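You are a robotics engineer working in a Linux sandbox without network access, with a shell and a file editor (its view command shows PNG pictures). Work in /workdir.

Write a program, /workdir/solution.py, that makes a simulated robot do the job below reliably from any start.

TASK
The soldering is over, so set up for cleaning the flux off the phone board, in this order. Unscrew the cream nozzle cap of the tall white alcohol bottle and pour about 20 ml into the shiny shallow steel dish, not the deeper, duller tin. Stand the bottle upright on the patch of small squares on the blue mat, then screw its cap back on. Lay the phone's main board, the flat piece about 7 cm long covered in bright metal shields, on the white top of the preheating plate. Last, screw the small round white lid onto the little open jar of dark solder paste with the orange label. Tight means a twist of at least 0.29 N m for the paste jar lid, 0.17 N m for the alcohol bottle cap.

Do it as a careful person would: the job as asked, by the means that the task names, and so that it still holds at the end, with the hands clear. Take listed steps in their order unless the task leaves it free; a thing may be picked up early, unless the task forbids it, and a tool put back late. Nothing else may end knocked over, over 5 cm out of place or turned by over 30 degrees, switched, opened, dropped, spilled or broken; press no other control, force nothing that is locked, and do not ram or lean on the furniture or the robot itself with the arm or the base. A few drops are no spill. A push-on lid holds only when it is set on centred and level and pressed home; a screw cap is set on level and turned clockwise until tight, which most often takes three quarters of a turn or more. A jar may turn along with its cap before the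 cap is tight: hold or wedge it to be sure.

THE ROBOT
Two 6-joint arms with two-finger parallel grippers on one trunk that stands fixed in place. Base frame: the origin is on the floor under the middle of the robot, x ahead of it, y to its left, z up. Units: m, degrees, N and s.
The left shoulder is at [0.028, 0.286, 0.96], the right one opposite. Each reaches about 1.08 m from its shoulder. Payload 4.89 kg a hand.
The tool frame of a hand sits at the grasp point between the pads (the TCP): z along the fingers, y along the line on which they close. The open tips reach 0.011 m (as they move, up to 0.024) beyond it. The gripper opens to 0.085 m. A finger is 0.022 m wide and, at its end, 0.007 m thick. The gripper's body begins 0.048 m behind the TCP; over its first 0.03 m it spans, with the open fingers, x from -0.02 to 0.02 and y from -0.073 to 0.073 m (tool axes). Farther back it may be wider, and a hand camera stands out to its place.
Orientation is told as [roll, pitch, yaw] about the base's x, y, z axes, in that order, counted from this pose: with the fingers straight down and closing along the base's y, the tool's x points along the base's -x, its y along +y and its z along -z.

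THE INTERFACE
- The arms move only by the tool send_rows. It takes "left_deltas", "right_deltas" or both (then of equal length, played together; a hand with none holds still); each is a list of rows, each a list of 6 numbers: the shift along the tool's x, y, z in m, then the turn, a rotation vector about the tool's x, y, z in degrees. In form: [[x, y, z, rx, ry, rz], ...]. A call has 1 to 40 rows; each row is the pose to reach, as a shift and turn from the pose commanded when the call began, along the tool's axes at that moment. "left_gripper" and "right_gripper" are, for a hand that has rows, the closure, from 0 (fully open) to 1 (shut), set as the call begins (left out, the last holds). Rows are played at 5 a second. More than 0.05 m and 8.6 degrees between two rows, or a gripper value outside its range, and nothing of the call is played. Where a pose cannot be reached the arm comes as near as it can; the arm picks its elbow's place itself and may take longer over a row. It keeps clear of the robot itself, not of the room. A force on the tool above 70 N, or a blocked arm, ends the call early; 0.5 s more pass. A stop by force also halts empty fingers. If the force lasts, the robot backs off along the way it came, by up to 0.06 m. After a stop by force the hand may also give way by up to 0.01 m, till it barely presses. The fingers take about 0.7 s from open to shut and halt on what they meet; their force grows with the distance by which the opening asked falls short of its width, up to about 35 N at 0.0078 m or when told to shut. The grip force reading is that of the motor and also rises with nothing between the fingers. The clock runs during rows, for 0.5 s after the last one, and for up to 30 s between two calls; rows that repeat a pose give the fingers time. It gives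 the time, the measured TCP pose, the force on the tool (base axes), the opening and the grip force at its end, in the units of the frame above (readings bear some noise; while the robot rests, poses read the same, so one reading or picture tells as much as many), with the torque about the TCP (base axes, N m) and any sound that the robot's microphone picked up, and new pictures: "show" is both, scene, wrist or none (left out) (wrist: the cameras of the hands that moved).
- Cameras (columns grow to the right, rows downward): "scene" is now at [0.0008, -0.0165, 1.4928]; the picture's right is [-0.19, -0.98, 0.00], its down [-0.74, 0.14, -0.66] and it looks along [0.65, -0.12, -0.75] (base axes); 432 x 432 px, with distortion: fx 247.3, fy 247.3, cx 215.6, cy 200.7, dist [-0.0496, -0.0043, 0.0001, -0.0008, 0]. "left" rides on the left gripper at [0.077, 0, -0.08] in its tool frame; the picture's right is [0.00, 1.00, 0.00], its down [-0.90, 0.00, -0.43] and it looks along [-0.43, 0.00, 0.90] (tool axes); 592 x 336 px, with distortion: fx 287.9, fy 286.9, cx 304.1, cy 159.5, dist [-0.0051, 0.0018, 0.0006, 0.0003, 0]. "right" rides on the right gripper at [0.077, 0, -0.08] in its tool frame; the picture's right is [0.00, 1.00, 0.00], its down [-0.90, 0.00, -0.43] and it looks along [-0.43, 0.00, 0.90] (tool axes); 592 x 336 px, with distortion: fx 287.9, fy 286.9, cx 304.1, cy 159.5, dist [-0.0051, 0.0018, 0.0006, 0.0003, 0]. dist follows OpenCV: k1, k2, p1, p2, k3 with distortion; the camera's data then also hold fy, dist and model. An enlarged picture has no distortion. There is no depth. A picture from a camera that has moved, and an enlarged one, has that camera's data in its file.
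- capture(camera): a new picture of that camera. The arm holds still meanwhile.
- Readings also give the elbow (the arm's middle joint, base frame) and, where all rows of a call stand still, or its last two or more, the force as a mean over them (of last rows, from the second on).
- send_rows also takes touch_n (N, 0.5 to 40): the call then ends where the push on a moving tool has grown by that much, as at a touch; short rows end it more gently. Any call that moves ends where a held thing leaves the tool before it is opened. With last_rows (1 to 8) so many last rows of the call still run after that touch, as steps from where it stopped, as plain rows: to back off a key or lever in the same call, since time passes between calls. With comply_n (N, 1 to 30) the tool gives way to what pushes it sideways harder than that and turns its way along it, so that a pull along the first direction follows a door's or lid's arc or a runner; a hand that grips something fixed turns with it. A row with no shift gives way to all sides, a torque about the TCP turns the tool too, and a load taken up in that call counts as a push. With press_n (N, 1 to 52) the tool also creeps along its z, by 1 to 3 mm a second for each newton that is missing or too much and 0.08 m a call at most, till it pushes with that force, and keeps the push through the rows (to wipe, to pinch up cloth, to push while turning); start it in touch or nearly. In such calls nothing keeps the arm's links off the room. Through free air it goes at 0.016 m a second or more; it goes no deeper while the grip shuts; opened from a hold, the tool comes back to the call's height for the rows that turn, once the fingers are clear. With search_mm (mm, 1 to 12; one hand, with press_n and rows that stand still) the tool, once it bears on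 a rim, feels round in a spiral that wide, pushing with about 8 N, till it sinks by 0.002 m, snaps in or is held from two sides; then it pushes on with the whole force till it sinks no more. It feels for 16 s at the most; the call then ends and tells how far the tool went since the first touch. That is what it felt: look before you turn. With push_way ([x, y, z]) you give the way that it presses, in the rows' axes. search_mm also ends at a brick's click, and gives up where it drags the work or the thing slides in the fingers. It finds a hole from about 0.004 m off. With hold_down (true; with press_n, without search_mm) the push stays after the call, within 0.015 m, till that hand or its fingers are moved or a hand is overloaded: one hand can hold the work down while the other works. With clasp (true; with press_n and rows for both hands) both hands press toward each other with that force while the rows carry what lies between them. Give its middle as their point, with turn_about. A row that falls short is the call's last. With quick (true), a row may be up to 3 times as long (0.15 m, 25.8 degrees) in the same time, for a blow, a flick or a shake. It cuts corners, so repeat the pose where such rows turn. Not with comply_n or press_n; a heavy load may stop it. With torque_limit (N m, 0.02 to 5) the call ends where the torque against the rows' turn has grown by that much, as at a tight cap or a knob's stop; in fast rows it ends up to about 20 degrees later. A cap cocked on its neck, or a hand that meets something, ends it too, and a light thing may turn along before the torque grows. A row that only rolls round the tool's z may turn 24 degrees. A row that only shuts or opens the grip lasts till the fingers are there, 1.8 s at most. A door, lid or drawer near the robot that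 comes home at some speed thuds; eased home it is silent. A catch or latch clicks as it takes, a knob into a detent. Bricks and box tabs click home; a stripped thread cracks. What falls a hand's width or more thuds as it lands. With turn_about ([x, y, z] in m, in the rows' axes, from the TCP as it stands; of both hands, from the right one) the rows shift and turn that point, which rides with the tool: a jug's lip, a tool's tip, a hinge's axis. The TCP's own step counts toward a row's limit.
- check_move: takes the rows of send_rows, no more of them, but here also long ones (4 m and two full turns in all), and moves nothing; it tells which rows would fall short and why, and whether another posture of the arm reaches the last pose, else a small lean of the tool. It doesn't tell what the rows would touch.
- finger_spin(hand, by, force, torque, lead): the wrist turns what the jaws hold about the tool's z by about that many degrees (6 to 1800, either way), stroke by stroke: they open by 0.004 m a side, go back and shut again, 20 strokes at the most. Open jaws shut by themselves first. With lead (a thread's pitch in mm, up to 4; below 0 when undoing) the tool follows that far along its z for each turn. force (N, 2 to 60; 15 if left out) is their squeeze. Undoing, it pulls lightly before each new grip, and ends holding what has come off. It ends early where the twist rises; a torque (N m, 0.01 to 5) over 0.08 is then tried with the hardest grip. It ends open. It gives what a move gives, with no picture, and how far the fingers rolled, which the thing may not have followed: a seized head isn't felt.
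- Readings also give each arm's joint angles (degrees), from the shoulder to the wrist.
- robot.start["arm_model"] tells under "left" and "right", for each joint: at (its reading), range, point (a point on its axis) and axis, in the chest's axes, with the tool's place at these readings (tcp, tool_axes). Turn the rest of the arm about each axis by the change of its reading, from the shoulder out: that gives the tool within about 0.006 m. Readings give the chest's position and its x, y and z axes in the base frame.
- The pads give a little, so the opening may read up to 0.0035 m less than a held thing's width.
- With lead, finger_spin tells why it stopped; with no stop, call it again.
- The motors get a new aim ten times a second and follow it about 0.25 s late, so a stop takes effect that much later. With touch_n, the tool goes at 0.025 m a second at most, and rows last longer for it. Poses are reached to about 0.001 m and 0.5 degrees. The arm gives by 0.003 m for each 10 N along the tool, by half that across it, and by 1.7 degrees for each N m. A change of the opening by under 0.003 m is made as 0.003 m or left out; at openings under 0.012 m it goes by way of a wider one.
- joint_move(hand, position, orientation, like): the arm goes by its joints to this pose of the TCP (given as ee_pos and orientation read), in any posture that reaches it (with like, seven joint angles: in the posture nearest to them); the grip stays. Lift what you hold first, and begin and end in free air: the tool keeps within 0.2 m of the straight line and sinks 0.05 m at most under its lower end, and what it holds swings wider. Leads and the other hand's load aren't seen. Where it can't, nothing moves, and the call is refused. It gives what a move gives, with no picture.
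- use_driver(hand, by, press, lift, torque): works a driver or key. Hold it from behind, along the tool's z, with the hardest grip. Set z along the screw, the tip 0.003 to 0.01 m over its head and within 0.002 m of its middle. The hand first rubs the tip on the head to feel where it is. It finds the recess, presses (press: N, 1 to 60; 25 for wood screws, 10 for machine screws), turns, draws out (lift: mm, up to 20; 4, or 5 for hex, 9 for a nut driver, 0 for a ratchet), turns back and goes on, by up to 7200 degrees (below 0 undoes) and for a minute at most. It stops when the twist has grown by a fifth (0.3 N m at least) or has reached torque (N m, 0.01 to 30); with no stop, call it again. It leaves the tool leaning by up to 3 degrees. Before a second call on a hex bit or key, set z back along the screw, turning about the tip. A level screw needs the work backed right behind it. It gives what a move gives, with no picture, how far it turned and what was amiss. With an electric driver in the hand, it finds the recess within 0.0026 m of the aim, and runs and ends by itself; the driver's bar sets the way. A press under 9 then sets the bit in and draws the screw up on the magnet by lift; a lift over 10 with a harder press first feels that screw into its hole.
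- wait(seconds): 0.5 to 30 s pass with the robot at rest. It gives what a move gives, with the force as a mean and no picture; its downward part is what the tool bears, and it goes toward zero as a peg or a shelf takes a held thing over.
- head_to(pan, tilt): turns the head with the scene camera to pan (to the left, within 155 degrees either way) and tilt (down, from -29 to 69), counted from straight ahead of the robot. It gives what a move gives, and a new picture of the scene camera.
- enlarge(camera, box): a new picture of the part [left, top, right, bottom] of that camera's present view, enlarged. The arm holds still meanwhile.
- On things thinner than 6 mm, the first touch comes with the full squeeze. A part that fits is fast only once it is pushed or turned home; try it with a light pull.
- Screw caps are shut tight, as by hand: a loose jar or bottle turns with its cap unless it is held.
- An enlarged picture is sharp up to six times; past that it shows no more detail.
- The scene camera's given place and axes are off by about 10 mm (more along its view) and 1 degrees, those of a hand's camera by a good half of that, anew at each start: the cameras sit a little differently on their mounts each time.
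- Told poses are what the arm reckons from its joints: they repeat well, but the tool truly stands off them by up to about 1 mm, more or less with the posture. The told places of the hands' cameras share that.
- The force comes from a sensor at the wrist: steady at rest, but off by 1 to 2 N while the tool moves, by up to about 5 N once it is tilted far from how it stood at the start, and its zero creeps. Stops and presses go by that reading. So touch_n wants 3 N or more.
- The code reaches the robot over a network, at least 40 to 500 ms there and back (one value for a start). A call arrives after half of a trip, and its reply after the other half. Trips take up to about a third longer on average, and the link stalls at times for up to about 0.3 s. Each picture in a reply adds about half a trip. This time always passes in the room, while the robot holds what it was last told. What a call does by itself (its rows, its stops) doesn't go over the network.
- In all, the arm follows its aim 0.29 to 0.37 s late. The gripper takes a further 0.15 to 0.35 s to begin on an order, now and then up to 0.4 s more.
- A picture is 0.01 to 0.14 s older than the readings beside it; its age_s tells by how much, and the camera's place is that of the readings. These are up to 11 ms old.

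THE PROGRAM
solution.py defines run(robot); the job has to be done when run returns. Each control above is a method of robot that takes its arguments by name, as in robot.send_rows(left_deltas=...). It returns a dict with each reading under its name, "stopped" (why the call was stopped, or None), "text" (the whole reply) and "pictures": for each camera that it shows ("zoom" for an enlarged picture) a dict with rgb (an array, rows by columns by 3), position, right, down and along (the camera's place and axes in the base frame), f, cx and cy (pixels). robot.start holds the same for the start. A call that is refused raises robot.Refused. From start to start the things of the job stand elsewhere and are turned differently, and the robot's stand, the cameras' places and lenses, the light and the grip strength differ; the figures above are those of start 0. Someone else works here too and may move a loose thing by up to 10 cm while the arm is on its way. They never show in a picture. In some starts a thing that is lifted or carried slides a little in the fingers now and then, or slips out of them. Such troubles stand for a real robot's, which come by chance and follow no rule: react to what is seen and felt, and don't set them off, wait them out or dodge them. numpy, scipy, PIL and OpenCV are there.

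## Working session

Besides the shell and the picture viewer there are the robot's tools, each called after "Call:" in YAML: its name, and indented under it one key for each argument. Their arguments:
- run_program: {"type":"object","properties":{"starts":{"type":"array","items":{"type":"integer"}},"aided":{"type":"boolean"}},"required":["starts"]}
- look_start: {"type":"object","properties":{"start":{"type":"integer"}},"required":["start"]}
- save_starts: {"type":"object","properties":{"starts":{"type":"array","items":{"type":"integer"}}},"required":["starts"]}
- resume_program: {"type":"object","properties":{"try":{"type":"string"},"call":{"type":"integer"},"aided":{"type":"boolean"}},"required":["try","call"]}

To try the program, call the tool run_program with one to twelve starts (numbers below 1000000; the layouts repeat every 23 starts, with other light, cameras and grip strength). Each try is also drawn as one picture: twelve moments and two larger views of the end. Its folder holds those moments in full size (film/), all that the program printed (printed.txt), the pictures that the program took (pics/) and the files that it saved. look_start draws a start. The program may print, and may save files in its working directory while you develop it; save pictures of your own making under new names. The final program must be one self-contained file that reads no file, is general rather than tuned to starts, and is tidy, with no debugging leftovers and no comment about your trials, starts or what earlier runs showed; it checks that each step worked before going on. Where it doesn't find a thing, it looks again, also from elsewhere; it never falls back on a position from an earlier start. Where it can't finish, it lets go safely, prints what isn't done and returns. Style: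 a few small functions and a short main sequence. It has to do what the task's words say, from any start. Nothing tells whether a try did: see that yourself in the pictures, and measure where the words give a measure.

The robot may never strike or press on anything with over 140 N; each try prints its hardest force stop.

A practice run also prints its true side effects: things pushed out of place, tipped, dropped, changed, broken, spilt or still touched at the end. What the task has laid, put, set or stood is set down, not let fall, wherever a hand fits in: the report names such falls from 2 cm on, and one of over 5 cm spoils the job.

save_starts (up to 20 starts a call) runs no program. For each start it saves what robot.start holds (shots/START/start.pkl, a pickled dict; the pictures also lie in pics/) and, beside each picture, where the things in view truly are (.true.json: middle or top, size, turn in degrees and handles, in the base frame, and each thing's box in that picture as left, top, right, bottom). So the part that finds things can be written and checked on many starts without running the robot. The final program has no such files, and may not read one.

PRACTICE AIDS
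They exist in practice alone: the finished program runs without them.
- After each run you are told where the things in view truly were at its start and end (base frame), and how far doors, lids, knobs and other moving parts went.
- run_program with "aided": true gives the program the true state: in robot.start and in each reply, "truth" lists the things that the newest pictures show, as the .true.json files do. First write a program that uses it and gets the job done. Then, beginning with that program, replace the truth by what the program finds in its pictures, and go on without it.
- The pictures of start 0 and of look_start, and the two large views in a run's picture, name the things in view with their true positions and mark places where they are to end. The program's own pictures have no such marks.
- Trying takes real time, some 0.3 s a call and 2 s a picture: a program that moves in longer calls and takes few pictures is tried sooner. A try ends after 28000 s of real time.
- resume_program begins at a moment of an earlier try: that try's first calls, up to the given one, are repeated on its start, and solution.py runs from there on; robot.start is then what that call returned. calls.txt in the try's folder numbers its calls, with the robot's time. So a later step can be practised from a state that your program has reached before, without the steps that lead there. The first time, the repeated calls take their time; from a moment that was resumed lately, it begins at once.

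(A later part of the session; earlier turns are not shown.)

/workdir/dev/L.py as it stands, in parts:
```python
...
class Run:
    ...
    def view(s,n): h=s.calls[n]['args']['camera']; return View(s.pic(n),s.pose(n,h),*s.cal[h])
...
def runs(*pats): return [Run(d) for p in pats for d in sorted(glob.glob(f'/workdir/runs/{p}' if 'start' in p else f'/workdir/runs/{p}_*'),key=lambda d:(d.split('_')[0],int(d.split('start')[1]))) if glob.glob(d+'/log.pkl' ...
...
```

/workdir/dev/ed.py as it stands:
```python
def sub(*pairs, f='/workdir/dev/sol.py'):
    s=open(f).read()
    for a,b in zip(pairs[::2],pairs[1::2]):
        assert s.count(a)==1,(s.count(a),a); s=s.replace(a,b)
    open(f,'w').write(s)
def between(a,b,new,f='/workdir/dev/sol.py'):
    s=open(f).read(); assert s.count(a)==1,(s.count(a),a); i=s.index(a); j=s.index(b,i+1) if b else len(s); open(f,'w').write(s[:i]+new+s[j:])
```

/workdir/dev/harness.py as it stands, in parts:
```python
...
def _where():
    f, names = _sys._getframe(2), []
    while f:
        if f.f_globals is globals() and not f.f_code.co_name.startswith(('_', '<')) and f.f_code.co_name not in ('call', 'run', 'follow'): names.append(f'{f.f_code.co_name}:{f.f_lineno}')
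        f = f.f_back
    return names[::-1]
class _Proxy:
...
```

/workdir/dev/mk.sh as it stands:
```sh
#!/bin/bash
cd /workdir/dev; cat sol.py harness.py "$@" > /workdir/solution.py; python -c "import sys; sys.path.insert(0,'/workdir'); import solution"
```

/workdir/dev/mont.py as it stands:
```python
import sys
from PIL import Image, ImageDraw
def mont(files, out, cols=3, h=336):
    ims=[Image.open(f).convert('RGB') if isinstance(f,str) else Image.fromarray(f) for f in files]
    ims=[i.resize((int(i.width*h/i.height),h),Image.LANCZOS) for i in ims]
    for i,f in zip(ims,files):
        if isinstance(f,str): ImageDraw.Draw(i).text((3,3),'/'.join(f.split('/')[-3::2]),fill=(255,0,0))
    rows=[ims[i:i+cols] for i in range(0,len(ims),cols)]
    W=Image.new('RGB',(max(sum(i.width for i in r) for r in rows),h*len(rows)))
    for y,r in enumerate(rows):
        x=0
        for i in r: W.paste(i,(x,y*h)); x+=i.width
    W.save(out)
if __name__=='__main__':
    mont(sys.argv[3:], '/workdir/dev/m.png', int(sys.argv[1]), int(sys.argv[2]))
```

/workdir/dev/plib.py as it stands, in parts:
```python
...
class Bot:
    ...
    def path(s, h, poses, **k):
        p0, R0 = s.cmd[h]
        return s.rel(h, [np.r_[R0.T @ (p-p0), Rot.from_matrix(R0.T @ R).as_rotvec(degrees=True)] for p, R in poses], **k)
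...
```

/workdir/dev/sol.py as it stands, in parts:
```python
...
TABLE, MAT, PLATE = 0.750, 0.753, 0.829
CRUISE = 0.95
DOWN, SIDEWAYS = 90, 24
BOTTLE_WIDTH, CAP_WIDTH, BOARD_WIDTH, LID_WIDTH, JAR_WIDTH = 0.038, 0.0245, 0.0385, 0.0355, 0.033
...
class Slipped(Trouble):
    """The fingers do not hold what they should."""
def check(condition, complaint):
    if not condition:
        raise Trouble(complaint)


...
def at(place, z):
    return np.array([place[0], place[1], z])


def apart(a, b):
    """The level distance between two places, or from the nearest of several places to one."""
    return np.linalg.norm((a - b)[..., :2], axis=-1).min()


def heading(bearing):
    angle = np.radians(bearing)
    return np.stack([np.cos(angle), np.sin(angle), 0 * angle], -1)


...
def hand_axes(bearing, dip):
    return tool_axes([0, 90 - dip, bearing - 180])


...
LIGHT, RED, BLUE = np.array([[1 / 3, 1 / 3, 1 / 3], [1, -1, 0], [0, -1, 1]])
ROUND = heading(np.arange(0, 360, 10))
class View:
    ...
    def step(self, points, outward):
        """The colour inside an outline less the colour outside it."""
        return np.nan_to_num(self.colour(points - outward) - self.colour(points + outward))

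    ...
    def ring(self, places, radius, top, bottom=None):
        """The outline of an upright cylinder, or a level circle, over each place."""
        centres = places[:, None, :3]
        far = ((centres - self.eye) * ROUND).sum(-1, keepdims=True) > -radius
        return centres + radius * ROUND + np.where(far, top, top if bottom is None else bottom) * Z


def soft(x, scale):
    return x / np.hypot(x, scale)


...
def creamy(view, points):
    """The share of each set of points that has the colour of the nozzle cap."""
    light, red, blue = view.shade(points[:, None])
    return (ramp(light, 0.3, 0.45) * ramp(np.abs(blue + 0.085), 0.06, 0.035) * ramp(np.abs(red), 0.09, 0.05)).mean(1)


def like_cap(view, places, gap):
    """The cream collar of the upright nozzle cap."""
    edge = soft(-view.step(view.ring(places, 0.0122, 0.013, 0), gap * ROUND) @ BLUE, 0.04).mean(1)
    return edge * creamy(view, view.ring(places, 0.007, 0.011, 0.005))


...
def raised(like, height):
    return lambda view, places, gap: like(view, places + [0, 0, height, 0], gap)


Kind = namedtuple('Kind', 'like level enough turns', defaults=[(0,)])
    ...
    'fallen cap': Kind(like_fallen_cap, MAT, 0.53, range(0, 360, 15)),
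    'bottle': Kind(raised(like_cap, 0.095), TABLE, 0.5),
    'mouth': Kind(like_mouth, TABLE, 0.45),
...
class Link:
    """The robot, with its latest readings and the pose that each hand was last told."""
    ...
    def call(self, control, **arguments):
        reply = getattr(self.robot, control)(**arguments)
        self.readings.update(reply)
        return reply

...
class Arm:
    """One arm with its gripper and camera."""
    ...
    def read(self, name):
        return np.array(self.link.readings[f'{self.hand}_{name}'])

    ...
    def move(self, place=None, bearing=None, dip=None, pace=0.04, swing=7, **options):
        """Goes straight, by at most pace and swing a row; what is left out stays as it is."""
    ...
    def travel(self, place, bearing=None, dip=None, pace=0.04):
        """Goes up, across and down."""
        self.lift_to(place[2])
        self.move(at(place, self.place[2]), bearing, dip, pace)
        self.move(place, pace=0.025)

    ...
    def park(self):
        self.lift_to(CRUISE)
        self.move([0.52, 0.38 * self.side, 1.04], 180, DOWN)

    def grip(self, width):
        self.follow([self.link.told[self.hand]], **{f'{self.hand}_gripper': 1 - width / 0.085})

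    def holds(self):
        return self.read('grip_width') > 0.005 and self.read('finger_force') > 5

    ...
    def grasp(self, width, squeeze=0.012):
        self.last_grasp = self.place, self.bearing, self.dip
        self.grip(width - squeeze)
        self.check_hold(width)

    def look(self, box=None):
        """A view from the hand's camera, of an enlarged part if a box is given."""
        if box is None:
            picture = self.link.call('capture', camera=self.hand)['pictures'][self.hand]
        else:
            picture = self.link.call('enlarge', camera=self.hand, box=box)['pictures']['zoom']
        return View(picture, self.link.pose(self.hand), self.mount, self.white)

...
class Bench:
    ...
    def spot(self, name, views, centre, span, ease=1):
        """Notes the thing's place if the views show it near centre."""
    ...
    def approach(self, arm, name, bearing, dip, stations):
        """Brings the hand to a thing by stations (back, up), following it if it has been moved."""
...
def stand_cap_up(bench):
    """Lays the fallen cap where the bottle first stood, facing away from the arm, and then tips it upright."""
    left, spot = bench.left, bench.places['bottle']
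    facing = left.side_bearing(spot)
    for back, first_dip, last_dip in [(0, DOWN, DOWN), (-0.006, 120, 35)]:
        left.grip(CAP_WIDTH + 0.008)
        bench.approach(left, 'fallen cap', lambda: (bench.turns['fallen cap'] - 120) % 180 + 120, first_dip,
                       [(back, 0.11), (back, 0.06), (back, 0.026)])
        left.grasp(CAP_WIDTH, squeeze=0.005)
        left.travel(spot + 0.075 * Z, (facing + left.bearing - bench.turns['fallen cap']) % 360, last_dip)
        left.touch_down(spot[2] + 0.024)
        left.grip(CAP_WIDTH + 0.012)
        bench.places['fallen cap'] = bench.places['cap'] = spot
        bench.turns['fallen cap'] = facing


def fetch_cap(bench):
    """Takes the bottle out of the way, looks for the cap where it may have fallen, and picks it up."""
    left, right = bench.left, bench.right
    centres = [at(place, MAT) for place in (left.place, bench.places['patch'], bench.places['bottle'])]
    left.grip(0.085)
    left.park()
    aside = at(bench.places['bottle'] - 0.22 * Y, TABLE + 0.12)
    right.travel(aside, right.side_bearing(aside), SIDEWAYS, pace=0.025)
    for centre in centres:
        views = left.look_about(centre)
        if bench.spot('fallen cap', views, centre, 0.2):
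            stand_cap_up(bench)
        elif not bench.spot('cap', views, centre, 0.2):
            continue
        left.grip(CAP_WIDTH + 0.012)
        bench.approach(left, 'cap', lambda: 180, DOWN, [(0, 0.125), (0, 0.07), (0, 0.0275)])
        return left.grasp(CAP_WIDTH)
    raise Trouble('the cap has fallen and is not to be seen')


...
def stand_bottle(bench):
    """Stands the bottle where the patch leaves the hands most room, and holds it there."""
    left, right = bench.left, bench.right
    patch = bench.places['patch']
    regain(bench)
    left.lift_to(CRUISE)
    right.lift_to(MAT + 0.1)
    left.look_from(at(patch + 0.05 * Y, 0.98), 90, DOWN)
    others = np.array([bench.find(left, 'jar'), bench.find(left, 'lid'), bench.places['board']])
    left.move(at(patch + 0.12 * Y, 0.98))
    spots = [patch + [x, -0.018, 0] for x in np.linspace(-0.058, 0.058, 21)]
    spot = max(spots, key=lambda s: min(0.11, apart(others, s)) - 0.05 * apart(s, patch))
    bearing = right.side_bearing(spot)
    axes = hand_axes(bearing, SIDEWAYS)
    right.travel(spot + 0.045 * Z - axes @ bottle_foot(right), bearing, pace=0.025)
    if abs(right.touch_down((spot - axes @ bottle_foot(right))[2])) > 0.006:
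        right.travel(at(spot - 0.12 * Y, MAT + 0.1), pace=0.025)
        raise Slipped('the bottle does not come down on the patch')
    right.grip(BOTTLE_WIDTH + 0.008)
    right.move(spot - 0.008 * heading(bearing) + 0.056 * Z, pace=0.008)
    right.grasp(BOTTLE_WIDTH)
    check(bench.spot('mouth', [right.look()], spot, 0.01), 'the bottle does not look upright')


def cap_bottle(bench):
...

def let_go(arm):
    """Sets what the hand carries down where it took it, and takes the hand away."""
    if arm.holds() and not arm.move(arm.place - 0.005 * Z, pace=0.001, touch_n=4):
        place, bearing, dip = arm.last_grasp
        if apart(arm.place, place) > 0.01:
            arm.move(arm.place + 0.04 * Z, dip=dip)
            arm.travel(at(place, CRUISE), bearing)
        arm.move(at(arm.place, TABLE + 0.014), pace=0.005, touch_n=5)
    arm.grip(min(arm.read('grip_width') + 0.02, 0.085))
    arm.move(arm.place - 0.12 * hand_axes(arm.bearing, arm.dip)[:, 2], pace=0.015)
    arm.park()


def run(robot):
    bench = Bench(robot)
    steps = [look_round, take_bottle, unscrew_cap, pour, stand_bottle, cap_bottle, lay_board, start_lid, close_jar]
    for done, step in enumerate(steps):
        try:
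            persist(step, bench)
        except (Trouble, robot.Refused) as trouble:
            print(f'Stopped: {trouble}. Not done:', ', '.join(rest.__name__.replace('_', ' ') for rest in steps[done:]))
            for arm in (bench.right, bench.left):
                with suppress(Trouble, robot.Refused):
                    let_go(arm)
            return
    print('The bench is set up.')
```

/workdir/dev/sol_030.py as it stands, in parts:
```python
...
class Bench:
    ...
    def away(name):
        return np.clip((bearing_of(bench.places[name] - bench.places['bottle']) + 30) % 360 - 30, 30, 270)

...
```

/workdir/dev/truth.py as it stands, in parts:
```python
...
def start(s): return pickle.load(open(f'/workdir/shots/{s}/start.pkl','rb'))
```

```bash
cd /workdir/dev; python - <<'E'
from ed import *
sub('''    """The cream collar of the upright nozzle cap."""
    edge = soft(-view.step(view.ring(places, 0.0122, 0.013, 0), gap * ROUND) @ BLUE, 0.04).mean(1)
    return edge * creamy(view, view.ring(places, 0.007, 0.011, 0.005))
''','''    """The cream collar and nozzle of the upright cap."""
    edge = soft(-view.step(view.ring(places, 0.0122, 0.013, 0), max(gap, 0.001) * ROUND) @ BLUE, 0.02).mean(1)
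    return edge * creamy(view, view.ring(places, 0.007, 0.011)) * creamy(view, view.ring(places, 0.001, 0.032))
''',
"Kind(raised(like_cap, 0.095), TABLE, 0.5)","Kind(raised(like_cap, 0.095), TABLE, 0.58)",
'''        bench.approach(left, 'fallen cap', lambda: (bench.turns['fallen cap'] - 120) % 180 + 120, first_dip,
                       [(back, 0.11), (back, 0.06), (back, 0.026)])
''','''        cap = bench.approach(left, 'fallen cap', lambda: (bench.turns['fallen cap'] - 120) % 180 + 120, first_dip,
                             [(back, 0.12), (back, 0.07)])
        left.move(at(left.place, cap[2] + 0.026), pace=0.01, touch_n=10)
''',
'''        bench.approach(left, 'cap', lambda: 180, DOWN, [(0, 0.125), (0, 0.07), (0, 0.0275)])
''','''        cap = bench.approach(left, 'cap', lambda: 180, DOWN, [(0, 0.125), (0, 0.07)])
        left.move(cap + 0.0275 * Z, pace=0.01, touch_n=10)
''',
'''    right.grip(BOTTLE_WIDTH + 0.008)
    right.move(spot - 0.008 * heading(bearing) + 0.056 * Z, pace=0.008)
    right.grasp(BOTTLE_WIDTH)
    check(bench.spot('mouth', [right.look()], spot, 0.01), 'the bottle does not look upright')
''','''    right.grip(BOTTLE_WIDTH + 0.008)
    check(bench.spot('mouth', [right.look()], spot, 0.025), 'the bottle does not stand by itself')
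    right.move(bench.places['mouth'] - 0.008 * heading(bearing) + 0.056 * Z, pace=0.008)
    right.grasp(BOTTLE_WIDTH)
    check(bench.spot('mouth', [right.look()], bench.places['mouth'], 0.008), 'the bottle does not look upright')
''')
between("def let_go(arm):","def run(robot)",'''def let_go(arm):
    """Sets what the hand carries down where it took it, and takes the hand away."""
    if arm.holds() and not arm.move(arm.place - 0.005 * Z, pace=0.001, touch_n=4):
        place, bearing, dip = arm.last_grasp
        if apart(arm.place, place) > 0.01:
            arm.move(arm.place + 0.04 * Z, dip=dip)
            arm.travel(at(place, CRUISE), bearing)
        arm.move(at(arm.place, TABLE + 0.014), pace=0.005, touch_n=5)
        check(arm.place[2] < place[2] + 0.02, 'the hand has met something on the way down')
    arm.grip(min(arm.read('grip_width') + 0.02, 0.085))
    arm.move(arm.place - 0.12 * hand_axes(arm.bearing, arm.dip)[:, 2], pace=0.015)
    arm.park()


''')
sub("for arm in (bench.right, bench.left):\n                with","for arm in sorted((bench.right, bench.left), key=Arm.holds):\n                with")
E
cat > x8.py <<'E'

# practice of the recoveries: the harness itself opens a hand at a chosen moment
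_PLANS = PLANS
_plain = Link.play
_seen = {}
def _play(self, hand, poses, **options):
    w = [x.split(':')[0] for x in _where()]
    for plan in list(_todo):
        fn, count, who = plan
        if fn in w and not options and 'regain' not in w:
            _seen[plan] = _seen.get(plan, 0) + 1
            if _seen[plan] >= count and self.readings[who + '_finger_force'] > 5 and 'slide_board' not in w and 'screw' not in w and 'unscrew' not in w and 'resume' not in w:
                _todo.remove(plan); width = self.readings[who + '_grip_width']
                for g in (width + 0.008, width - 0.012):
                    self.call('send_rows', **{who + '_deltas': [[0] * 6] * 8, who + '_gripper': 1 - g / 0.085})
                print('dropped', plan, 'at', _Proxy.n)
                raise Slipped('practice drop')
    return _plain(self, hand, poses, **options)
Link.play = _play
_run0 = _run
def _run(robot):
    global _todo
    _todo = list(_PLANS[int(abs(robot.start['left_ee_pos'][0]) * 1e4 + abs(robot.start['right_ee_pos'][1]) * 1e4) % len(_PLANS)])
    _run0(robot)
E
python - <<'E'
import sys; sys.path.insert(0,'/workdir/dev')
from L import *
r=runs('032_start116')[0]
import collections
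for fn in ('line_up','stand_bottle','carry_board','start_lid','close_jar'):
    k=0; o=[]
    for n,e in r.calls.items():
        w=[x.split(':')[0] for x in e['where']]
        if fn in w and e['name']=='send_rows' and len(e['args'])==1:
            k+=1
            if 'screw' not in w and 'slide_board' not in w and 'resume' not in w:
                h='left' if 'left_deltas' in e['args'] else 'right'; o.append(f"{k}{h[0]}:{e['R'][h+'_ee_pos'][2]:.3f}")
    print(fn,*o)
E
```

```text
line_up 1l:0.971 2l:0.971 3r:0.850 4r:0.855 5r:0.855 6r:0.855 7l:0.836 8r:0.858
stand_bottle 1l:0.951 2l:0.981 3l:0.981 4l:0.981 5r:0.854 6r:0.854 7r:0.854 9r:0.809
carry_board 14r:0.781 15r:0.763 16r:0.782 17r:0.808 18r:0.908 19r:0.910 20r:0.910 21r:0.866
start_lid 1l:1.040 2l:0.943 3l:0.777 4l:0.825 5l:0.825 6l:0.825 7l:0.823 8l:0.823 28l:0.848 29l:0.848
close_jar 1l:0.848 2l:0.848 3r:1.039 4r:0.838 5r:0.804 20l:0.846 21l:0.845 22r:0.837 23r:0.949 24r:1.040 25l:0.845 26l:0.845 28l:0.861 29l:0.862 30l:0.950 31l:1.040
```

```bash
cd /workdir/dev; python - <<'E'
P=[[('line_up',1,'left'), ('carry_board',18,'right'), ('start_lid',5,'left'), ('close_jar',1,'left')],
[('line_up',4,'right'), ('carry_board',20,'right'), ('start_lid',7,'left'), ('close_jar',26,'left')],
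[('stand_bottle',2,'left'), ('carry_board',19,'right'), ('start_lid',5,'left'), ('close_jar',2,'left')],
[('stand_bottle',6,'right'), ('carry_board',18,'right'), ('start_lid',6,'left'), ('close_jar',1,'left')],
[('line_up',3,'left'), ('carry_board',19,'right'), ('start_lid',6,'left'), ('close_jar',1,'left')]]
open('x9.py','w').write(open('x8.py').read().replace('= PLANS','= '+repr(P)))
E
./mk.sh x9.py; grep -n "def let_go" -A12 sol.py | head -20
```

```text
915:def let_go(arm):
916-    """Sets what the hand carries down where it took it, and takes the hand away."""
917-    if arm.holds() and not arm.move(arm.place - 0.005 * Z, pace=0.001, touch_n=4):
918-        place, bearing, dip = arm.last_grasp
919-        if apart(arm.place, place) > 0.01:
920-            arm.move(arm.place + 0.04 * Z, dip=dip)
921-            arm.travel(at(place, CRUISE), bearing)
922-        arm.move(at(arm.place, TABLE + 0.014), pace=0.005, touch_n=5)
923-        check(arm.place[2] < place[2] + 0.02, 'the hand has met something on the way down')
924-    arm.grip(min(arm.read('grip_width') + 0.02, 0.085))
925-    arm.move(arm.place - 0.12 * hand_axes(arm.bearing, arm.dip)[:, 2], pace=0.015)
926-    arm.park()
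927-
```

Call:
run_program:
  starts: [118,119,120,121,122,123,124,125]
  aided: true

```text
start 118: the program ran to its end; ended at 313 s after 216 calls; force stops 0; side effects: alcohol bottle/cap tipped; picture: runs/033_start118/film.png
truly, at the start (base frame, m): alcohol bottle middle [0.635, -0.011, 0.803], turned 0.0 degrees; steel dipping dish middle [0.629, 0.08, 0.764], turned -127.0 degrees; mat screw grid top [0.549, 0.174, 0.753], turned -90.0 degrees; phone main board middle [0.475, -0.062, 0.751], turned 124.0 degrees; preheating plate top top [0.805, -0.06, 0.829], turned -90.0 degrees; solder paste jar middle [0.425, 0.165, 0.769], turned 52.0 degrees; alcohol bottle cap middle [0.635, -0.011, 0.865], turned 0.0 degrees; scrap tin middle [0.655, -0.16, 0.768], turned -90.0 degrees; scrap shield middle [0.643, -0.153, 0.755], turned -120.0 degrees; scrap shield middle [0.655, -0.174, 0.755], turned 0.0 degrees; scrap shield middle [0.667, -0.153, 0.755], turned 120.0 degrees; plate temperature dial middle [0.72, -0.084, 0.779], turned to 0.0 degrees (shut 0.0, open 270.0); preheating plate switch middle [0.717, -0.14, 0.775], turned to -0.0 degrees (shut 0.0, open 44.0); marker pen middle [0.653, 0.272, 0.757], turned -1.0 degrees; phone battery middle [0.567, 0.32, 0.76], turned -91.0 degrees; opened phone middle [0.579, 0.318, 0.757], turned -91.0 degrees
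truly, at the end (base frame, m): alcohol bottle middle [0.635, -0.01, 0.803], turned 2.0 degrees; steel dipping dish middle [0.629, 0.08, 0.764], turned -127.0 degrees; mat screw grid top [0.549, 0.174, 0.753], turned -90.0 degrees; phone main board middle [0.475, -0.062, 0.751], turned 124.0 degrees; preheating plate top top [0.805, -0.06, 0.829], turned -90.0 degrees; solder paste jar middle [0.425, 0.165, 0.769], turned 52.0 degrees; flux syringe middle [0.512, 0.378, 0.762], turned 118.0 degrees; grey screwdriver middle [0.479, 0.393, 0.761], turned 125.0 degrees; phone battery middle [0.567, 0.32, 0.76], turned -91.0 degrees; flex cable middle [0.583, 0.389, 0.755], turned -90.0 degrees; opened phone middle [0.579, 0.318, 0.757], turned -91.0 degrees; plastic pry pick middle [0.495, 0.3, 0.753], turned -90.0 degrees; toothbrush middle [0.475, 0.467, 0.758], turned 129.0 degrees; crumpled tissue middle [0.55, 0.49, 0.76]; stencil case middle [0.462, 0.3, 0.754], turned -90.0 degrees; paste jar lid middle [0.52, 0.24, 0.757], turned -90.0 degrees
truly, parts that move: plate temperature dial turns from 0 (shut) to 270 (open) degrees: 0 at the start, 0 to 0 on the way, 0 at the end; preheating plate switch turns from 0 (shut) to 44 (open) degrees: -0 at the start, -0 to -0 on the way, -0 at the end; tweezers arm turns from 0 (shut) to 3 (open) degrees: -0 at the start, -0 to -0 on the way, -0 at the end
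dropped ('line_up', 1, 'left') at 89
Stopped: the hand could not get to the cap. Not done: pour, stand bottle, cap bottle, lay board, start lid, close jar
AT 205 ['persist:42', 'pour:689', 'regain:637', 'fetch_cap:624', 'approach:528']

start 119: the program ran to its end; ended at 375 s after 219 calls; force stops 0; side effects: none; picture: runs/033_start119/film.png
truly, at the start (base frame, m): alcohol bottle middle [0.618, -0.045, 0.803], turned -49.0 degrees; steel dipping dish middle [0.518, -0.038, 0.764], turned -166.0 degrees; mat screw grid top [0.599, 0.124, 0.753], turned -90.0 degrees; phone main board middle [0.607, -0.112, 0.751], turned -17.0 degrees; preheating plate top top [0.855, -0.11, 0.829], turned -90.0 degrees; solder paste jar middle [0.662, 0.127, 0.768], turned 52.0 degrees; scrap tin middle [0.705, -0.21, 0.768], turned -90.0 degrees; preheating plate switch middle [0.767, -0.19, 0.775], turned to -0.0 degrees (shut 0.0, open 44.0); scrap shield middle [0.705, -0.224, 0.755], turned 0.0 degrees; scrap shield middle [0.693, -0.203, 0.755], turned -120.0 degrees; scrap shield middle [0.717, -0.203, 0.755], turned 120.0 degrees; alcohol bottle cap middle [0.618, -0.045, 0.865], turned -49.0 degrees; plate temperature dial middle [0.77, -0.134, 0.779], turned to 0.0 degrees (shut 0.0, open 270.0); preheating plate middle [0.854, -0.11, 0.789], turned -90.0 degrees; paste jar lid middle [0.57, 0.19, 0.757], turned -90.0 degrees; stencil case middle [0.512, 0.25, 0.754], turned -90.0 degrees
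truly, at the end (base frame, m): alcohol bottle middle [0.537, 0.107, 0.806], turned -34.0 degrees; steel dipping dish middle [0.518, -0.038, 0.764], turned -166.0 degrees; mat screw grid top [0.599, 0.124, 0.753], turned -90.0 degrees; phone main board middle [0.607, -0.112, 0.751], turned -17.0 degrees; preheating plate top top [0.855, -0.11, 0.829], turned -90.0 degrees; solder paste jar middle [0.662, 0.127, 0.768], turned 52.0 degrees; grey screwdriver middle [0.529, 0.343, 0.761], turned 125.0 degrees; toothbrush middle [0.525, 0.417, 0.758], turned 129.0 degrees; flux syringe middle [0.562, 0.328, 0.762], turned 118.0 degrees; crumpled tissue middle [0.6, 0.44, 0.76]; flex cable middle [0.633, 0.339, 0.755], turned -90.0 degrees; stencil case middle [0.512, 0.25, 0.754], turned -90.0 degrees; plastic pry pick middle [0.545, 0.25, 0.753], turned -90.0 degrees; phone battery middle [0.617, 0.27, 0.76], turned -91.0 degrees; opened phone middle [0.629, 0.268, 0.757], turned -91.0 degrees; focus knob middle [0.661, 0.674, 0.965], turned to -0.2 degrees (shut -300.0, open 300.0)
truly, parts that move: preheating plate switch turns from 0 (shut) to 44 (open) degrees: -0 at the start, -0 to -0 on the way, -0 at the end; plate temperature dial turns from 0 (shut) to 270 (open) degrees: 0 at the start, 0 to 0 on the way, 0 at the end; tweezers arm turns from 0 (shut) to 3 (open) degrees: -0 at the start, -0 to -0 on the way, -0 at the end; focus knob turns from -300 (shut) to 300 (open) degrees: -0.2 at the start, -0.2 to -0.2 on the way, -0.2 at the end
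dropped ('stand_bottle', 2, 'left') at 129
Stopped: the bottle does not stand by itself. Not done: stand bottle, cap bottle, lay board, start lid, close jar
AT 205 ['persist:42', 'stand_bottle:727', 'check:35']

start 120: the program ran to its end; ended at 228 s after 114 calls; force stops 0; side effects: none; picture: runs/033_start120/film.png
truly, at the start (base frame, m): alcohol bottle middle [0.433, -0.089, 0.803], turned -21.0 degrees; steel dipping dish middle [0.611, -0.041, 0.764], turned -105.0 degrees; mat screw grid top [0.549, 0.124, 0.753], turned -90.0 degrees; phone main board middle [0.489, -0.151, 0.751], turned -43.0 degrees; preheating plate top top [0.805, -0.11, 0.829], turned -90.0 degrees; solder paste jar middle [0.592, 0.14, 0.768], turned 8.0 degrees; phone battery middle [0.567, 0.27, 0.76], turned -91.0 degrees; opened phone middle [0.579, 0.268, 0.757], turned -91.0 degrees; flux syringe middle [0.512, 0.328, 0.762], turned 118.0 degrees; paste jar lid middle [0.52, 0.19, 0.757], turned -90.0 degrees; marker pen cap middle [0.653, 0.272, 0.757], turned -1.0 degrees; earpiece speaker middle [0.504, 0.298, 0.754], turned -89.0 degrees; flux syringe cap middle [0.479, 0.31, 0.762], turned 118.0 degrees; vibration motor middle [0.631, 0.307, 0.754], turned -90.0 degrees; flex cable middle [0.583, 0.339, 0.755], turned -90.0 degrees; plastic pry pick middle [0.495, 0.25, 0.753], turned -90.0 degrees
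truly, at the end (base frame, m): alcohol bottle middle [0.432, -0.091, 0.803], turned -17.0 degrees; steel dipping dish middle [0.611, -0.041, 0.764], turned -105.0 degrees; mat screw grid top [0.549, 0.124, 0.753], turned -90.0 degrees; phone main board middle [0.489, -0.151, 0.751], turned -43.0 degrees; preheating plate top top [0.805, -0.11, 0.829], turned -90.0 degrees; solder paste jar middle [0.592, 0.14, 0.768], turned 8.0 degrees; flux syringe middle [0.512, 0.328, 0.762], turned 118.0 degrees; crumpled tissue middle [0.55, 0.44, 0.76]; grey screwdriver middle [0.479, 0.343, 0.761], turned 125.0 degrees; toothbrush middle [0.475, 0.417, 0.758], turned 129.0 degrees; flex cable middle [0.583, 0.339, 0.755], turned -90.0 degrees; phone battery middle [0.567, 0.27, 0.76], turned -91.0 degrees; opened phone middle [0.579, 0.268, 0.757], turned -91.0 degrees; focus knob middle [0.611, 0.674, 0.965], turned to -0.2 degrees (shut -300.0, open 300.0); plastic pry pick middle [0.495, 0.25, 0.753], turned -90.0 degrees; shield plate middle [0.657, 0.403, 0.754], turned -90.0 degrees
truly, parts that move: plate temperature dial turns from 0 (shut) to 270 (open) degrees: 0 at the start, 0 to 0 on the way, 0 at the end; preheating plate switch turns from 0 (shut) to 44 (open) degrees: -0 at the start, -0 to -0 on the way, -0 at the end; tweezers arm turns from 0 (shut) to 3 (open) degrees: -0 at the start, -0 to -0 on the way, -0 at the end; focus knob turns from -300 (shut) to 300 (open) degrees: -0.2 at the start, -0.2 to -0.2 on the way, -0.2 at the end
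dropped ('line_up', 4, 'right') at 93
Stopped: the right hand has no proper hold. Not done: pour, stand bottle, cap bottle, lay board, start lid, close jar
AT 99 ['persist:43', 'pour:690', 'line_up:674', 'bottle_foot:642', 'check_hold:436']

start 121: the program ran to its end; ended at 275 s after 190 calls; force stops 0; side effects: alcohol bottle/cap tipped; picture: runs/033_start121/film.png
truly, at the start (base frame, m): alcohol bottle middle [0.53, 0.085, 0.803], turned 5.0 degrees; steel dipping dish middle [0.639, 0.078, 0.764], turned -107.0 degrees; mat screw grid top [0.549, 0.174, 0.753], turned -90.0 degrees; phone main board middle [0.589, -0.022, 0.751], turned 110.0 degrees; preheating plate top top [0.805, -0.06, 0.829], turned -90.0 degrees; solder paste jar middle [0.537, 0.187, 0.768], turned -155.0 degrees; alcohol bottle cap middle [0.53, 0.085, 0.865], turned 5.0 degrees; phone battery middle [0.567, 0.32, 0.76], turned -91.0 degrees; paste jar lid middle [0.52, 0.24, 0.757], turned -90.0 degrees; plastic pry pick middle [0.495, 0.3, 0.753], turned -90.0 degrees; opened phone middle [0.579, 0.318, 0.757], turned -91.0 degrees; earpiece speaker middle [0.504, 0.348, 0.754], turned -89.0 degrees; flux syringe cap middle [0.479, 0.36, 0.762], turned 118.0 degrees; stencil case middle [0.462, 0.3, 0.754], turned -90.0 degrees; flux syringe middle [0.512, 0.378, 0.762], turned 118.0 degrees; preheating plate switch middle [0.717, -0.14, 0.775], turned to -0.0 degrees (shut 0.0, open 44.0)
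truly, at the end (base frame, m): alcohol bottle middle [0.531, 0.085, 0.803], turned 5.0 degrees; steel dipping dish middle [0.639, 0.078, 0.764], turned -107.0 degrees; mat screw grid top [0.549, 0.174, 0.753], turned -90.0 degrees; phone main board middle [0.589, -0.022, 0.751], turned 110.0 degrees; preheating plate top top [0.805, -0.06, 0.829], turned -90.0 degrees; solder paste jar middle [0.537, 0.187, 0.768], turned -155.0 degrees; flux syringe middle [0.512, 0.378, 0.762], turned 118.0 degrees; flux syringe cap middle [0.479, 0.36, 0.762], turned 118.0 degrees; grey screwdriver middle [0.479, 0.393, 0.761], turned 125.0 degrees; alcohol bottle cap middle [0.492, 0.299, 0.763], turned 101.0 degrees; earpiece speaker middle [0.504, 0.348, 0.754], turned -89.0 degrees; phone battery middle [0.567, 0.32, 0.76], turned -91.0 degrees; flex cable middle [0.583, 0.389, 0.755], turned -90.0 degrees; used wick piece middle [0.501, 0.436, 0.753], turned -90.0 degrees; charging board middle [0.577, 0.414, 0.754], turned -90.0 degrees; steel spatula middle [0.558, 0.457, 0.755], turned 128.0 degrees
truly, parts that move: preheating plate switch turns from 0 (shut) to 44 (open) degrees: -0 at the start, -0 to -0 on the way, -0 at the end; plate temperature dial turns from 0 (shut) to 270 (open) degrees: 0 at the start, 0 to 0 on the way, 0 at the end; tweezers arm turns from 0 (shut) to 3 (open) degrees: -0 at the start, -0 to -0 on the way, -0 at the end
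dropped ('line_up', 1, 'left') at 89
Stopped: the hand could not get to the cap. Not done: pour, stand bottle, cap bottle, lay board, start lid, close jar
AT 179 ['persist:42', 'pour:689', 'regain:637', 'fetch_cap:624', 'approach:528']

start 122: the program ran to its end; ended at 824 s after 486 calls; force stops 0; side effects: paste jar tipped; paste jar was pushed out of place; paste jar/cap was dropped, not set down; alcohol bottle/cap was dropped, not set down; picture: runs/033_start122/film.png
truly, at the start (base frame, m): alcohol bottle middle [0.427, 0.012, 0.803], turned 141.0 degrees; steel dipping dish middle [0.589, -0.084, 0.764], turned -170.0 degrees; mat screw grid top [0.499, 0.124, 0.753], turned -90.0 degrees; phone main board middle [0.515, -0.165, 0.751], turned 127.0 degrees; preheating plate top top [0.755, -0.11, 0.829], turned -90.0 degrees; solder paste jar middle [0.439, 0.128, 0.768], turned -176.0 degrees; preheating plate switch middle [0.667, -0.19, 0.775], turned to -0.0 degrees (shut 0.0, open 44.0); scrap tin middle [0.605, -0.21, 0.768], turned -90.0 degrees; scrap shield middle [0.605, -0.224, 0.755], turned 0.0 degrees; scrap shield middle [0.617, -0.203, 0.755], turned 120.0 degrees; scrap shield middle [0.593, -0.203, 0.755], turned -120.0 degrees; plate temperature dial middle [0.67, -0.134, 0.779], turned to 0.0 degrees (shut 0.0, open 270.0); preheating plate middle [0.754, -0.11, 0.789], turned -90.0 degrees; marker pen cap middle [0.603, 0.272, 0.757], turned -1.0 degrees; purple screwdriver middle [0.621, 0.253, 0.757], turned 2.0 degrees; tweezers arm middle [0.627, 0.261, 0.757], turned to -0.0 degrees (shut 0.0, open 3.0)
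truly, at the end (base frame, m): alcohol bottle middle [0.549, 0.109, 0.806], turned 140.0 degrees; steel dipping dish middle [0.589, -0.084, 0.764], turned -170.0 degrees; mat screw grid top [0.499, 0.124, 0.753], turned -90.0 degrees; phone main board middle [0.749, -0.11, 0.83], turned 90.0 degrees; preheating plate top top [0.755, -0.11, 0.829], turned -90.0 degrees; solder paste jar middle [0.449, 0.088, 0.77], turned 163.0 degrees; flux syringe middle [0.462, 0.328, 0.762], turned 118.0 degrees; crumpled tissue middle [0.5, 0.44, 0.76]; flex cable middle [0.533, 0.339, 0.755], turned -90.0 degrees; toothbrush middle [0.425, 0.417, 0.758], turned 129.0 degrees; phone battery middle [0.517, 0.27, 0.76], turned -91.0 degrees; grey screwdriver middle [0.429, 0.343, 0.761], turned 125.0 degrees; loudspeaker module middle [0.596, 0.442, 0.754], turned -90.0 degrees; opened phone middle [0.529, 0.268, 0.757], turned -91.0 degrees; focus knob middle [0.561, 0.674, 0.965], turned to -0.2 degrees (shut -300.0, open 300.0); steel pry card middle [0.596, 0.485, 0.753], turned -89.0 degrees
truly, parts that move: preheating plate switch turns from 0 (shut) to 44 (open) degrees: -0 at the start, -0 to -0 on the way, -0 at the end; plate temperature dial turns from 0 (shut) to 270 (open) degrees: 0 at the start, 0 to 0 on the way, 0 at the end; tweezers arm turns from 0 (shut) to 3 (open) degrees: -0 at the start, -0 to -0 on the way, -0 at the end; focus knob turns from -300 (shut) to 300 (open) degrees: -0.2 at the start, -0.2 to -0.2 on the way, -0.2 at the end
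dropped ('line_up', 1, 'left') at 89
dropped ('carry_board', 18, 'right') at 302
dropped ('start_lid', 5, 'left') at 391
dropped ('close_jar', 1, 'left') at 443
Stopped: the hand could not get to the closed jar. Not done: close jar
AT 479 ['persist:42', 'close_jar:894', 'retake_jar:857', 'approach:528']

start 123: the program ran to its end; ended at 357 s after 173 calls; force stops 0; side effects: alcohol bottle tipped; spilled 5 ml or g; something was spilt; picture: runs/033_start123/film.png
truly, at the start (base frame, m): alcohol bottle middle [0.465, -0.048, 0.803], turned 159.0 degrees; steel dipping dish middle [0.548, -0.143, 0.764], turned -130.0 degrees; mat screw grid top [0.549, 0.174, 0.753], turned -90.0 degrees; phone main board middle [0.426, -0.119, 0.751], turned 132.0 degrees; preheating plate top top [0.805, -0.06, 0.829], turned -90.0 degrees; solder paste jar middle [0.44, 0.156, 0.768], turned 5.0 degrees; solder mask vial middle [0.672, 0.408, 0.759], turned 1.0 degrees; boot lead middle [0.669, 0.408, 0.759], turned -91.0 degrees; solder mask vial cap middle [0.672, 0.418, 0.759], turned 1.0 degrees; proximity sensor middle [0.634, 0.387, 0.754], turned -90.0 degrees; marker pen cap middle [0.653, 0.322, 0.757], turned -1.0 degrees; vibration motor middle [0.631, 0.357, 0.754], turned -90.0 degrees; tweezers arm middle [0.677, 0.311, 0.757], turned to -0.0 degrees (shut 0.0, open 3.0); purple screwdriver middle [0.671, 0.303, 0.757], turned 2.0 degrees; coin motor middle [0.616, 0.405, 0.754], turned -90.0 degrees; rear camera middle [0.615, 0.425, 0.755], turned -90.0 degrees
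truly, at the end (base frame, m): alcohol bottle middle [0.559, -0.119, 0.795], turned 140.0 degrees; steel dipping dish middle [0.55, -0.14, 0.764], turned -130.0 degrees; mat screw grid top [0.549, 0.174, 0.753], turned -90.0 degrees; phone main board middle [0.426, -0.119, 0.751], turned 132.0 degrees; preheating plate top top [0.805, -0.06, 0.829], turned -90.0 degrees; solder paste jar middle [0.44, 0.156, 0.768], turned 5.0 degrees; flux syringe middle [0.512, 0.378, 0.762], turned 118.0 degrees; grey screwdriver middle [0.479, 0.393, 0.761], turned 125.0 degrees; phone battery middle [0.567, 0.32, 0.76], turned -91.0 degrees; flex cable middle [0.583, 0.389, 0.755], turned -90.0 degrees; opened phone middle [0.579, 0.318, 0.757], turned -91.0 degrees; plastic pry pick middle [0.495, 0.3, 0.753], turned -90.0 degrees; toothbrush middle [0.475, 0.467, 0.758], turned 129.0 degrees; crumpled tissue middle [0.55, 0.49, 0.76]; stencil case middle [0.462, 0.3, 0.754], turned -90.0 degrees; paste jar lid middle [0.52, 0.24, 0.757], turned -90.0 degrees
truly, parts that move: tweezers arm turns from 0 (shut) to 3 (open) degrees: -0 at the start, -0 to -0 on the way, -0 at the end; plate temperature dial turns from 0 (shut) to 270 (open) degrees: 0 at the start, 0 to 0 on the way, 0 at the end; preheating plate switch turns from 0 (shut) to 44 (open) degrees: -0 at the start, -0 to -0 on the way, -0 at the end
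dropped ('stand_bottle', 6, 'right') at 142
Stopped: the mouth is not to be seen. Not done: stand bottle, cap bottle, lay board, start lid, close jar
AT 160 ['persist:42', 'stand_bottle:712', 'regain:635', 'take_bottle:574', 'approach:523', 'find:505', 'check:35']

start 124: the program ran to its end; ended at 415 s after 261 calls; force stops 0; side effects: alcohol bottle/cap tipped; picture: runs/033_start124/film.png
truly, at the start (base frame, m): alcohol bottle middle [0.538, 0.07, 0.803], turned -177.0 degrees; steel dipping dish middle [0.565, -0.062, 0.764], turned 170.0 degrees; mat screw grid top [0.549, 0.174, 0.753], turned -90.0 degrees; phone main board middle [0.47, -0.06, 0.751], turned -44.0 degrees; preheating plate top top [0.805, -0.06, 0.829], turned -90.0 degrees; solder paste jar middle [0.455, 0.146, 0.768], turned 55.0 degrees; flux syringe middle [0.512, 0.378, 0.762], turned 118.0 degrees; flex cable middle [0.583, 0.389, 0.755], turned -90.0 degrees; charging board middle [0.577, 0.414, 0.754], turned -90.0 degrees; dark sim tray middle [0.602, 0.435, 0.756], turned -90.0 degrees; coin motor middle [0.616, 0.405, 0.754], turned -90.0 degrees; rear camera middle [0.615, 0.425, 0.755], turned -90.0 degrees; green film scrap middle [0.587, 0.444, 0.753], turned -90.0 degrees; phone battery middle [0.567, 0.32, 0.76], turned -91.0 degrees; steel spatula middle [0.558, 0.457, 0.755], turned 128.0 degrees; proximity sensor middle [0.634, 0.387, 0.754], turned -90.0 degrees
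truly, at the end (base frame, m): alcohol bottle middle [0.539, 0.069, 0.803], turned -177.0 degrees; steel dipping dish middle [0.565, -0.062, 0.764], turned 170.0 degrees; mat screw grid top [0.549, 0.174, 0.753], turned -90.0 degrees; phone main board middle [0.47, -0.06, 0.751], turned -44.0 degrees; preheating plate top top [0.805, -0.06, 0.829], turned -90.0 degrees; solder paste jar middle [0.455, 0.146, 0.768], turned 55.0 degrees; flux syringe middle [0.512, 0.378, 0.762], turned 118.0 degrees; flux syringe cap middle [0.479, 0.36, 0.762], turned 118.0 degrees; grey screwdriver middle [0.479, 0.393, 0.761], turned 125.0 degrees; phone battery middle [0.567, 0.32, 0.76], turned -91.0 degrees; flex cable middle [0.583, 0.389, 0.755], turned -90.0 degrees; opened phone middle [0.579, 0.318, 0.757], turned -91.0 degrees; plastic pry pick middle [0.495, 0.3, 0.753], turned -90.0 degrees; toothbrush middle [0.475, 0.467, 0.758], turned 129.0 degrees; crumpled tissue middle [0.55, 0.49, 0.76]; stencil case middle [0.462, 0.3, 0.754], turned -90.0 degrees
truly, parts that move: preheating plate switch turns from 0 (shut) to 44 (open) degrees: -0 at the start, -0 to -0 on the way, -0 at the end; plate temperature dial turns from 0 (shut) to 270 (open) degrees: 0 at the start, 0 to 0 on the way, 0 at the end; tweezers arm turns from 0 (shut) to 3 (open) degrees: -0 at the start, -0 to -0 on the way, -0 at the end
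dropped ('stand_bottle', 2, 'left') at 134
Stopped: the hand could not get to the fallen cap. Not done: stand bottle, cap bottle, lay board, start lid, close jar
AT 250 ['persist:42', 'stand_bottle:712', 'regain:637', 'fetch_cap:620', 'stand_cap_up:598', 'approach:528']

start 125: the program ran to its end; ended at 306 s after 165 calls; force stops 0; side effects: none; picture: runs/033_start125/film.png
truly, at the start (base frame, m): alcohol bottle middle [0.38, -0.072, 0.803], turned 25.0 degrees; steel dipping dish middle [0.563, -0.102, 0.764], turned -120.0 degrees; mat screw grid top [0.499, 0.074, 0.753], turned -90.0 degrees; phone main board middle [0.514, -0.246, 0.751], turned -146.0 degrees; preheating plate top top [0.755, -0.16, 0.829], turned -90.0 degrees; solder paste jar middle [0.55, 0.094, 0.768], turned -33.0 degrees; marker pen cap middle [0.603, 0.222, 0.757], turned -1.0 degrees; tweezers arm middle [0.627, 0.211, 0.757], turned to -0.0 degrees (shut 0.0, open 3.0); purple screwdriver middle [0.621, 0.203, 0.757], turned 2.0 degrees; marker pen middle [0.603, 0.172, 0.757], turned -1.0 degrees; tweezers middle [0.627, 0.218, 0.754], turned -177.0 degrees; vibration motor middle [0.581, 0.257, 0.754], turned -90.0 degrees; scrap tin middle [0.605, -0.26, 0.768], turned -90.0 degrees; iron stand middle [0.685, 0.165, 0.772], turned -90.0 degrees; preheating plate switch middle [0.667, -0.24, 0.775], turned to -0.0 degrees (shut 0.0, open 44.0); opened phone middle [0.529, 0.218, 0.757], turned -91.0 degrees
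truly, at the end (base frame, m): alcohol bottle middle [0.444, 0.056, 0.806], turned 14.0 degrees; steel dipping dish middle [0.563, -0.102, 0.764], turned -120.0 degrees; mat screw grid top [0.499, 0.074, 0.753], turned -90.0 degrees; phone main board middle [0.514, -0.246, 0.751], turned -146.0 degrees; preheating plate top top [0.755, -0.16, 0.829], turned -90.0 degrees; solder paste jar middle [0.55, 0.094, 0.768], turned -33.0 degrees; focus knob middle [0.561, 0.624, 0.965], turned to -0.2 degrees (shut -300.0, open 300.0); crumpled tissue middle [0.5, 0.39, 0.76]; toothbrush middle [0.425, 0.367, 0.758], turned 129.0 degrees; flex cable middle [0.533, 0.289, 0.755], turned -90.0 degrees; flux syringe middle [0.462, 0.278, 0.762], turned 118.0 degrees; steel pry card middle [0.596, 0.435, 0.753], turned -89.0 degrees; black screwdriver middle [0.544, 0.534, 0.768], turned -174.0 degrees; pry card sleeve middle [0.636, 0.431, 0.758], turned -90.0 degrees; iron temperature dial middle [0.685, 0.456, 0.787], turned to 180.0 degrees (shut 0.0, open 270.0); scrap tin middle [0.605, -0.26, 0.768], turned -90.0 degrees
truly, parts that move: tweezers arm turns from 0 (shut) to 3 (open) degrees: -0 at the start, -0 to -0 on the way, -0 at the end; preheating plate switch turns from 0 (shut) to 44 (open) degrees: -0 at the start, -0 to -0 on the way, -0 at the end; focus knob turns from -300 (shut) to 300 (open) degrees: -0.2 at the start, -0.2 to -0.2 on the way, -0.2 at the end; plate temperature dial turns from 0 (shut) to 270 (open) degrees: 0 at the start, 0 to 0 on the way, 0 at the end; iron temperature dial turns from 0 (shut) to 270 (open) degrees: 180 at the start, 180 to 180 on the way, 180 at the end
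dropped ('stand_bottle', 6, 'right') at 142
Stopped: the bottle does not sit right in the fingers. Not done: stand bottle, cap bottle, lay board, start lid, close jar
AT 149 ['persist:42', 'stand_bottle:722', 'bottle_foot:647', 'check:35']
```

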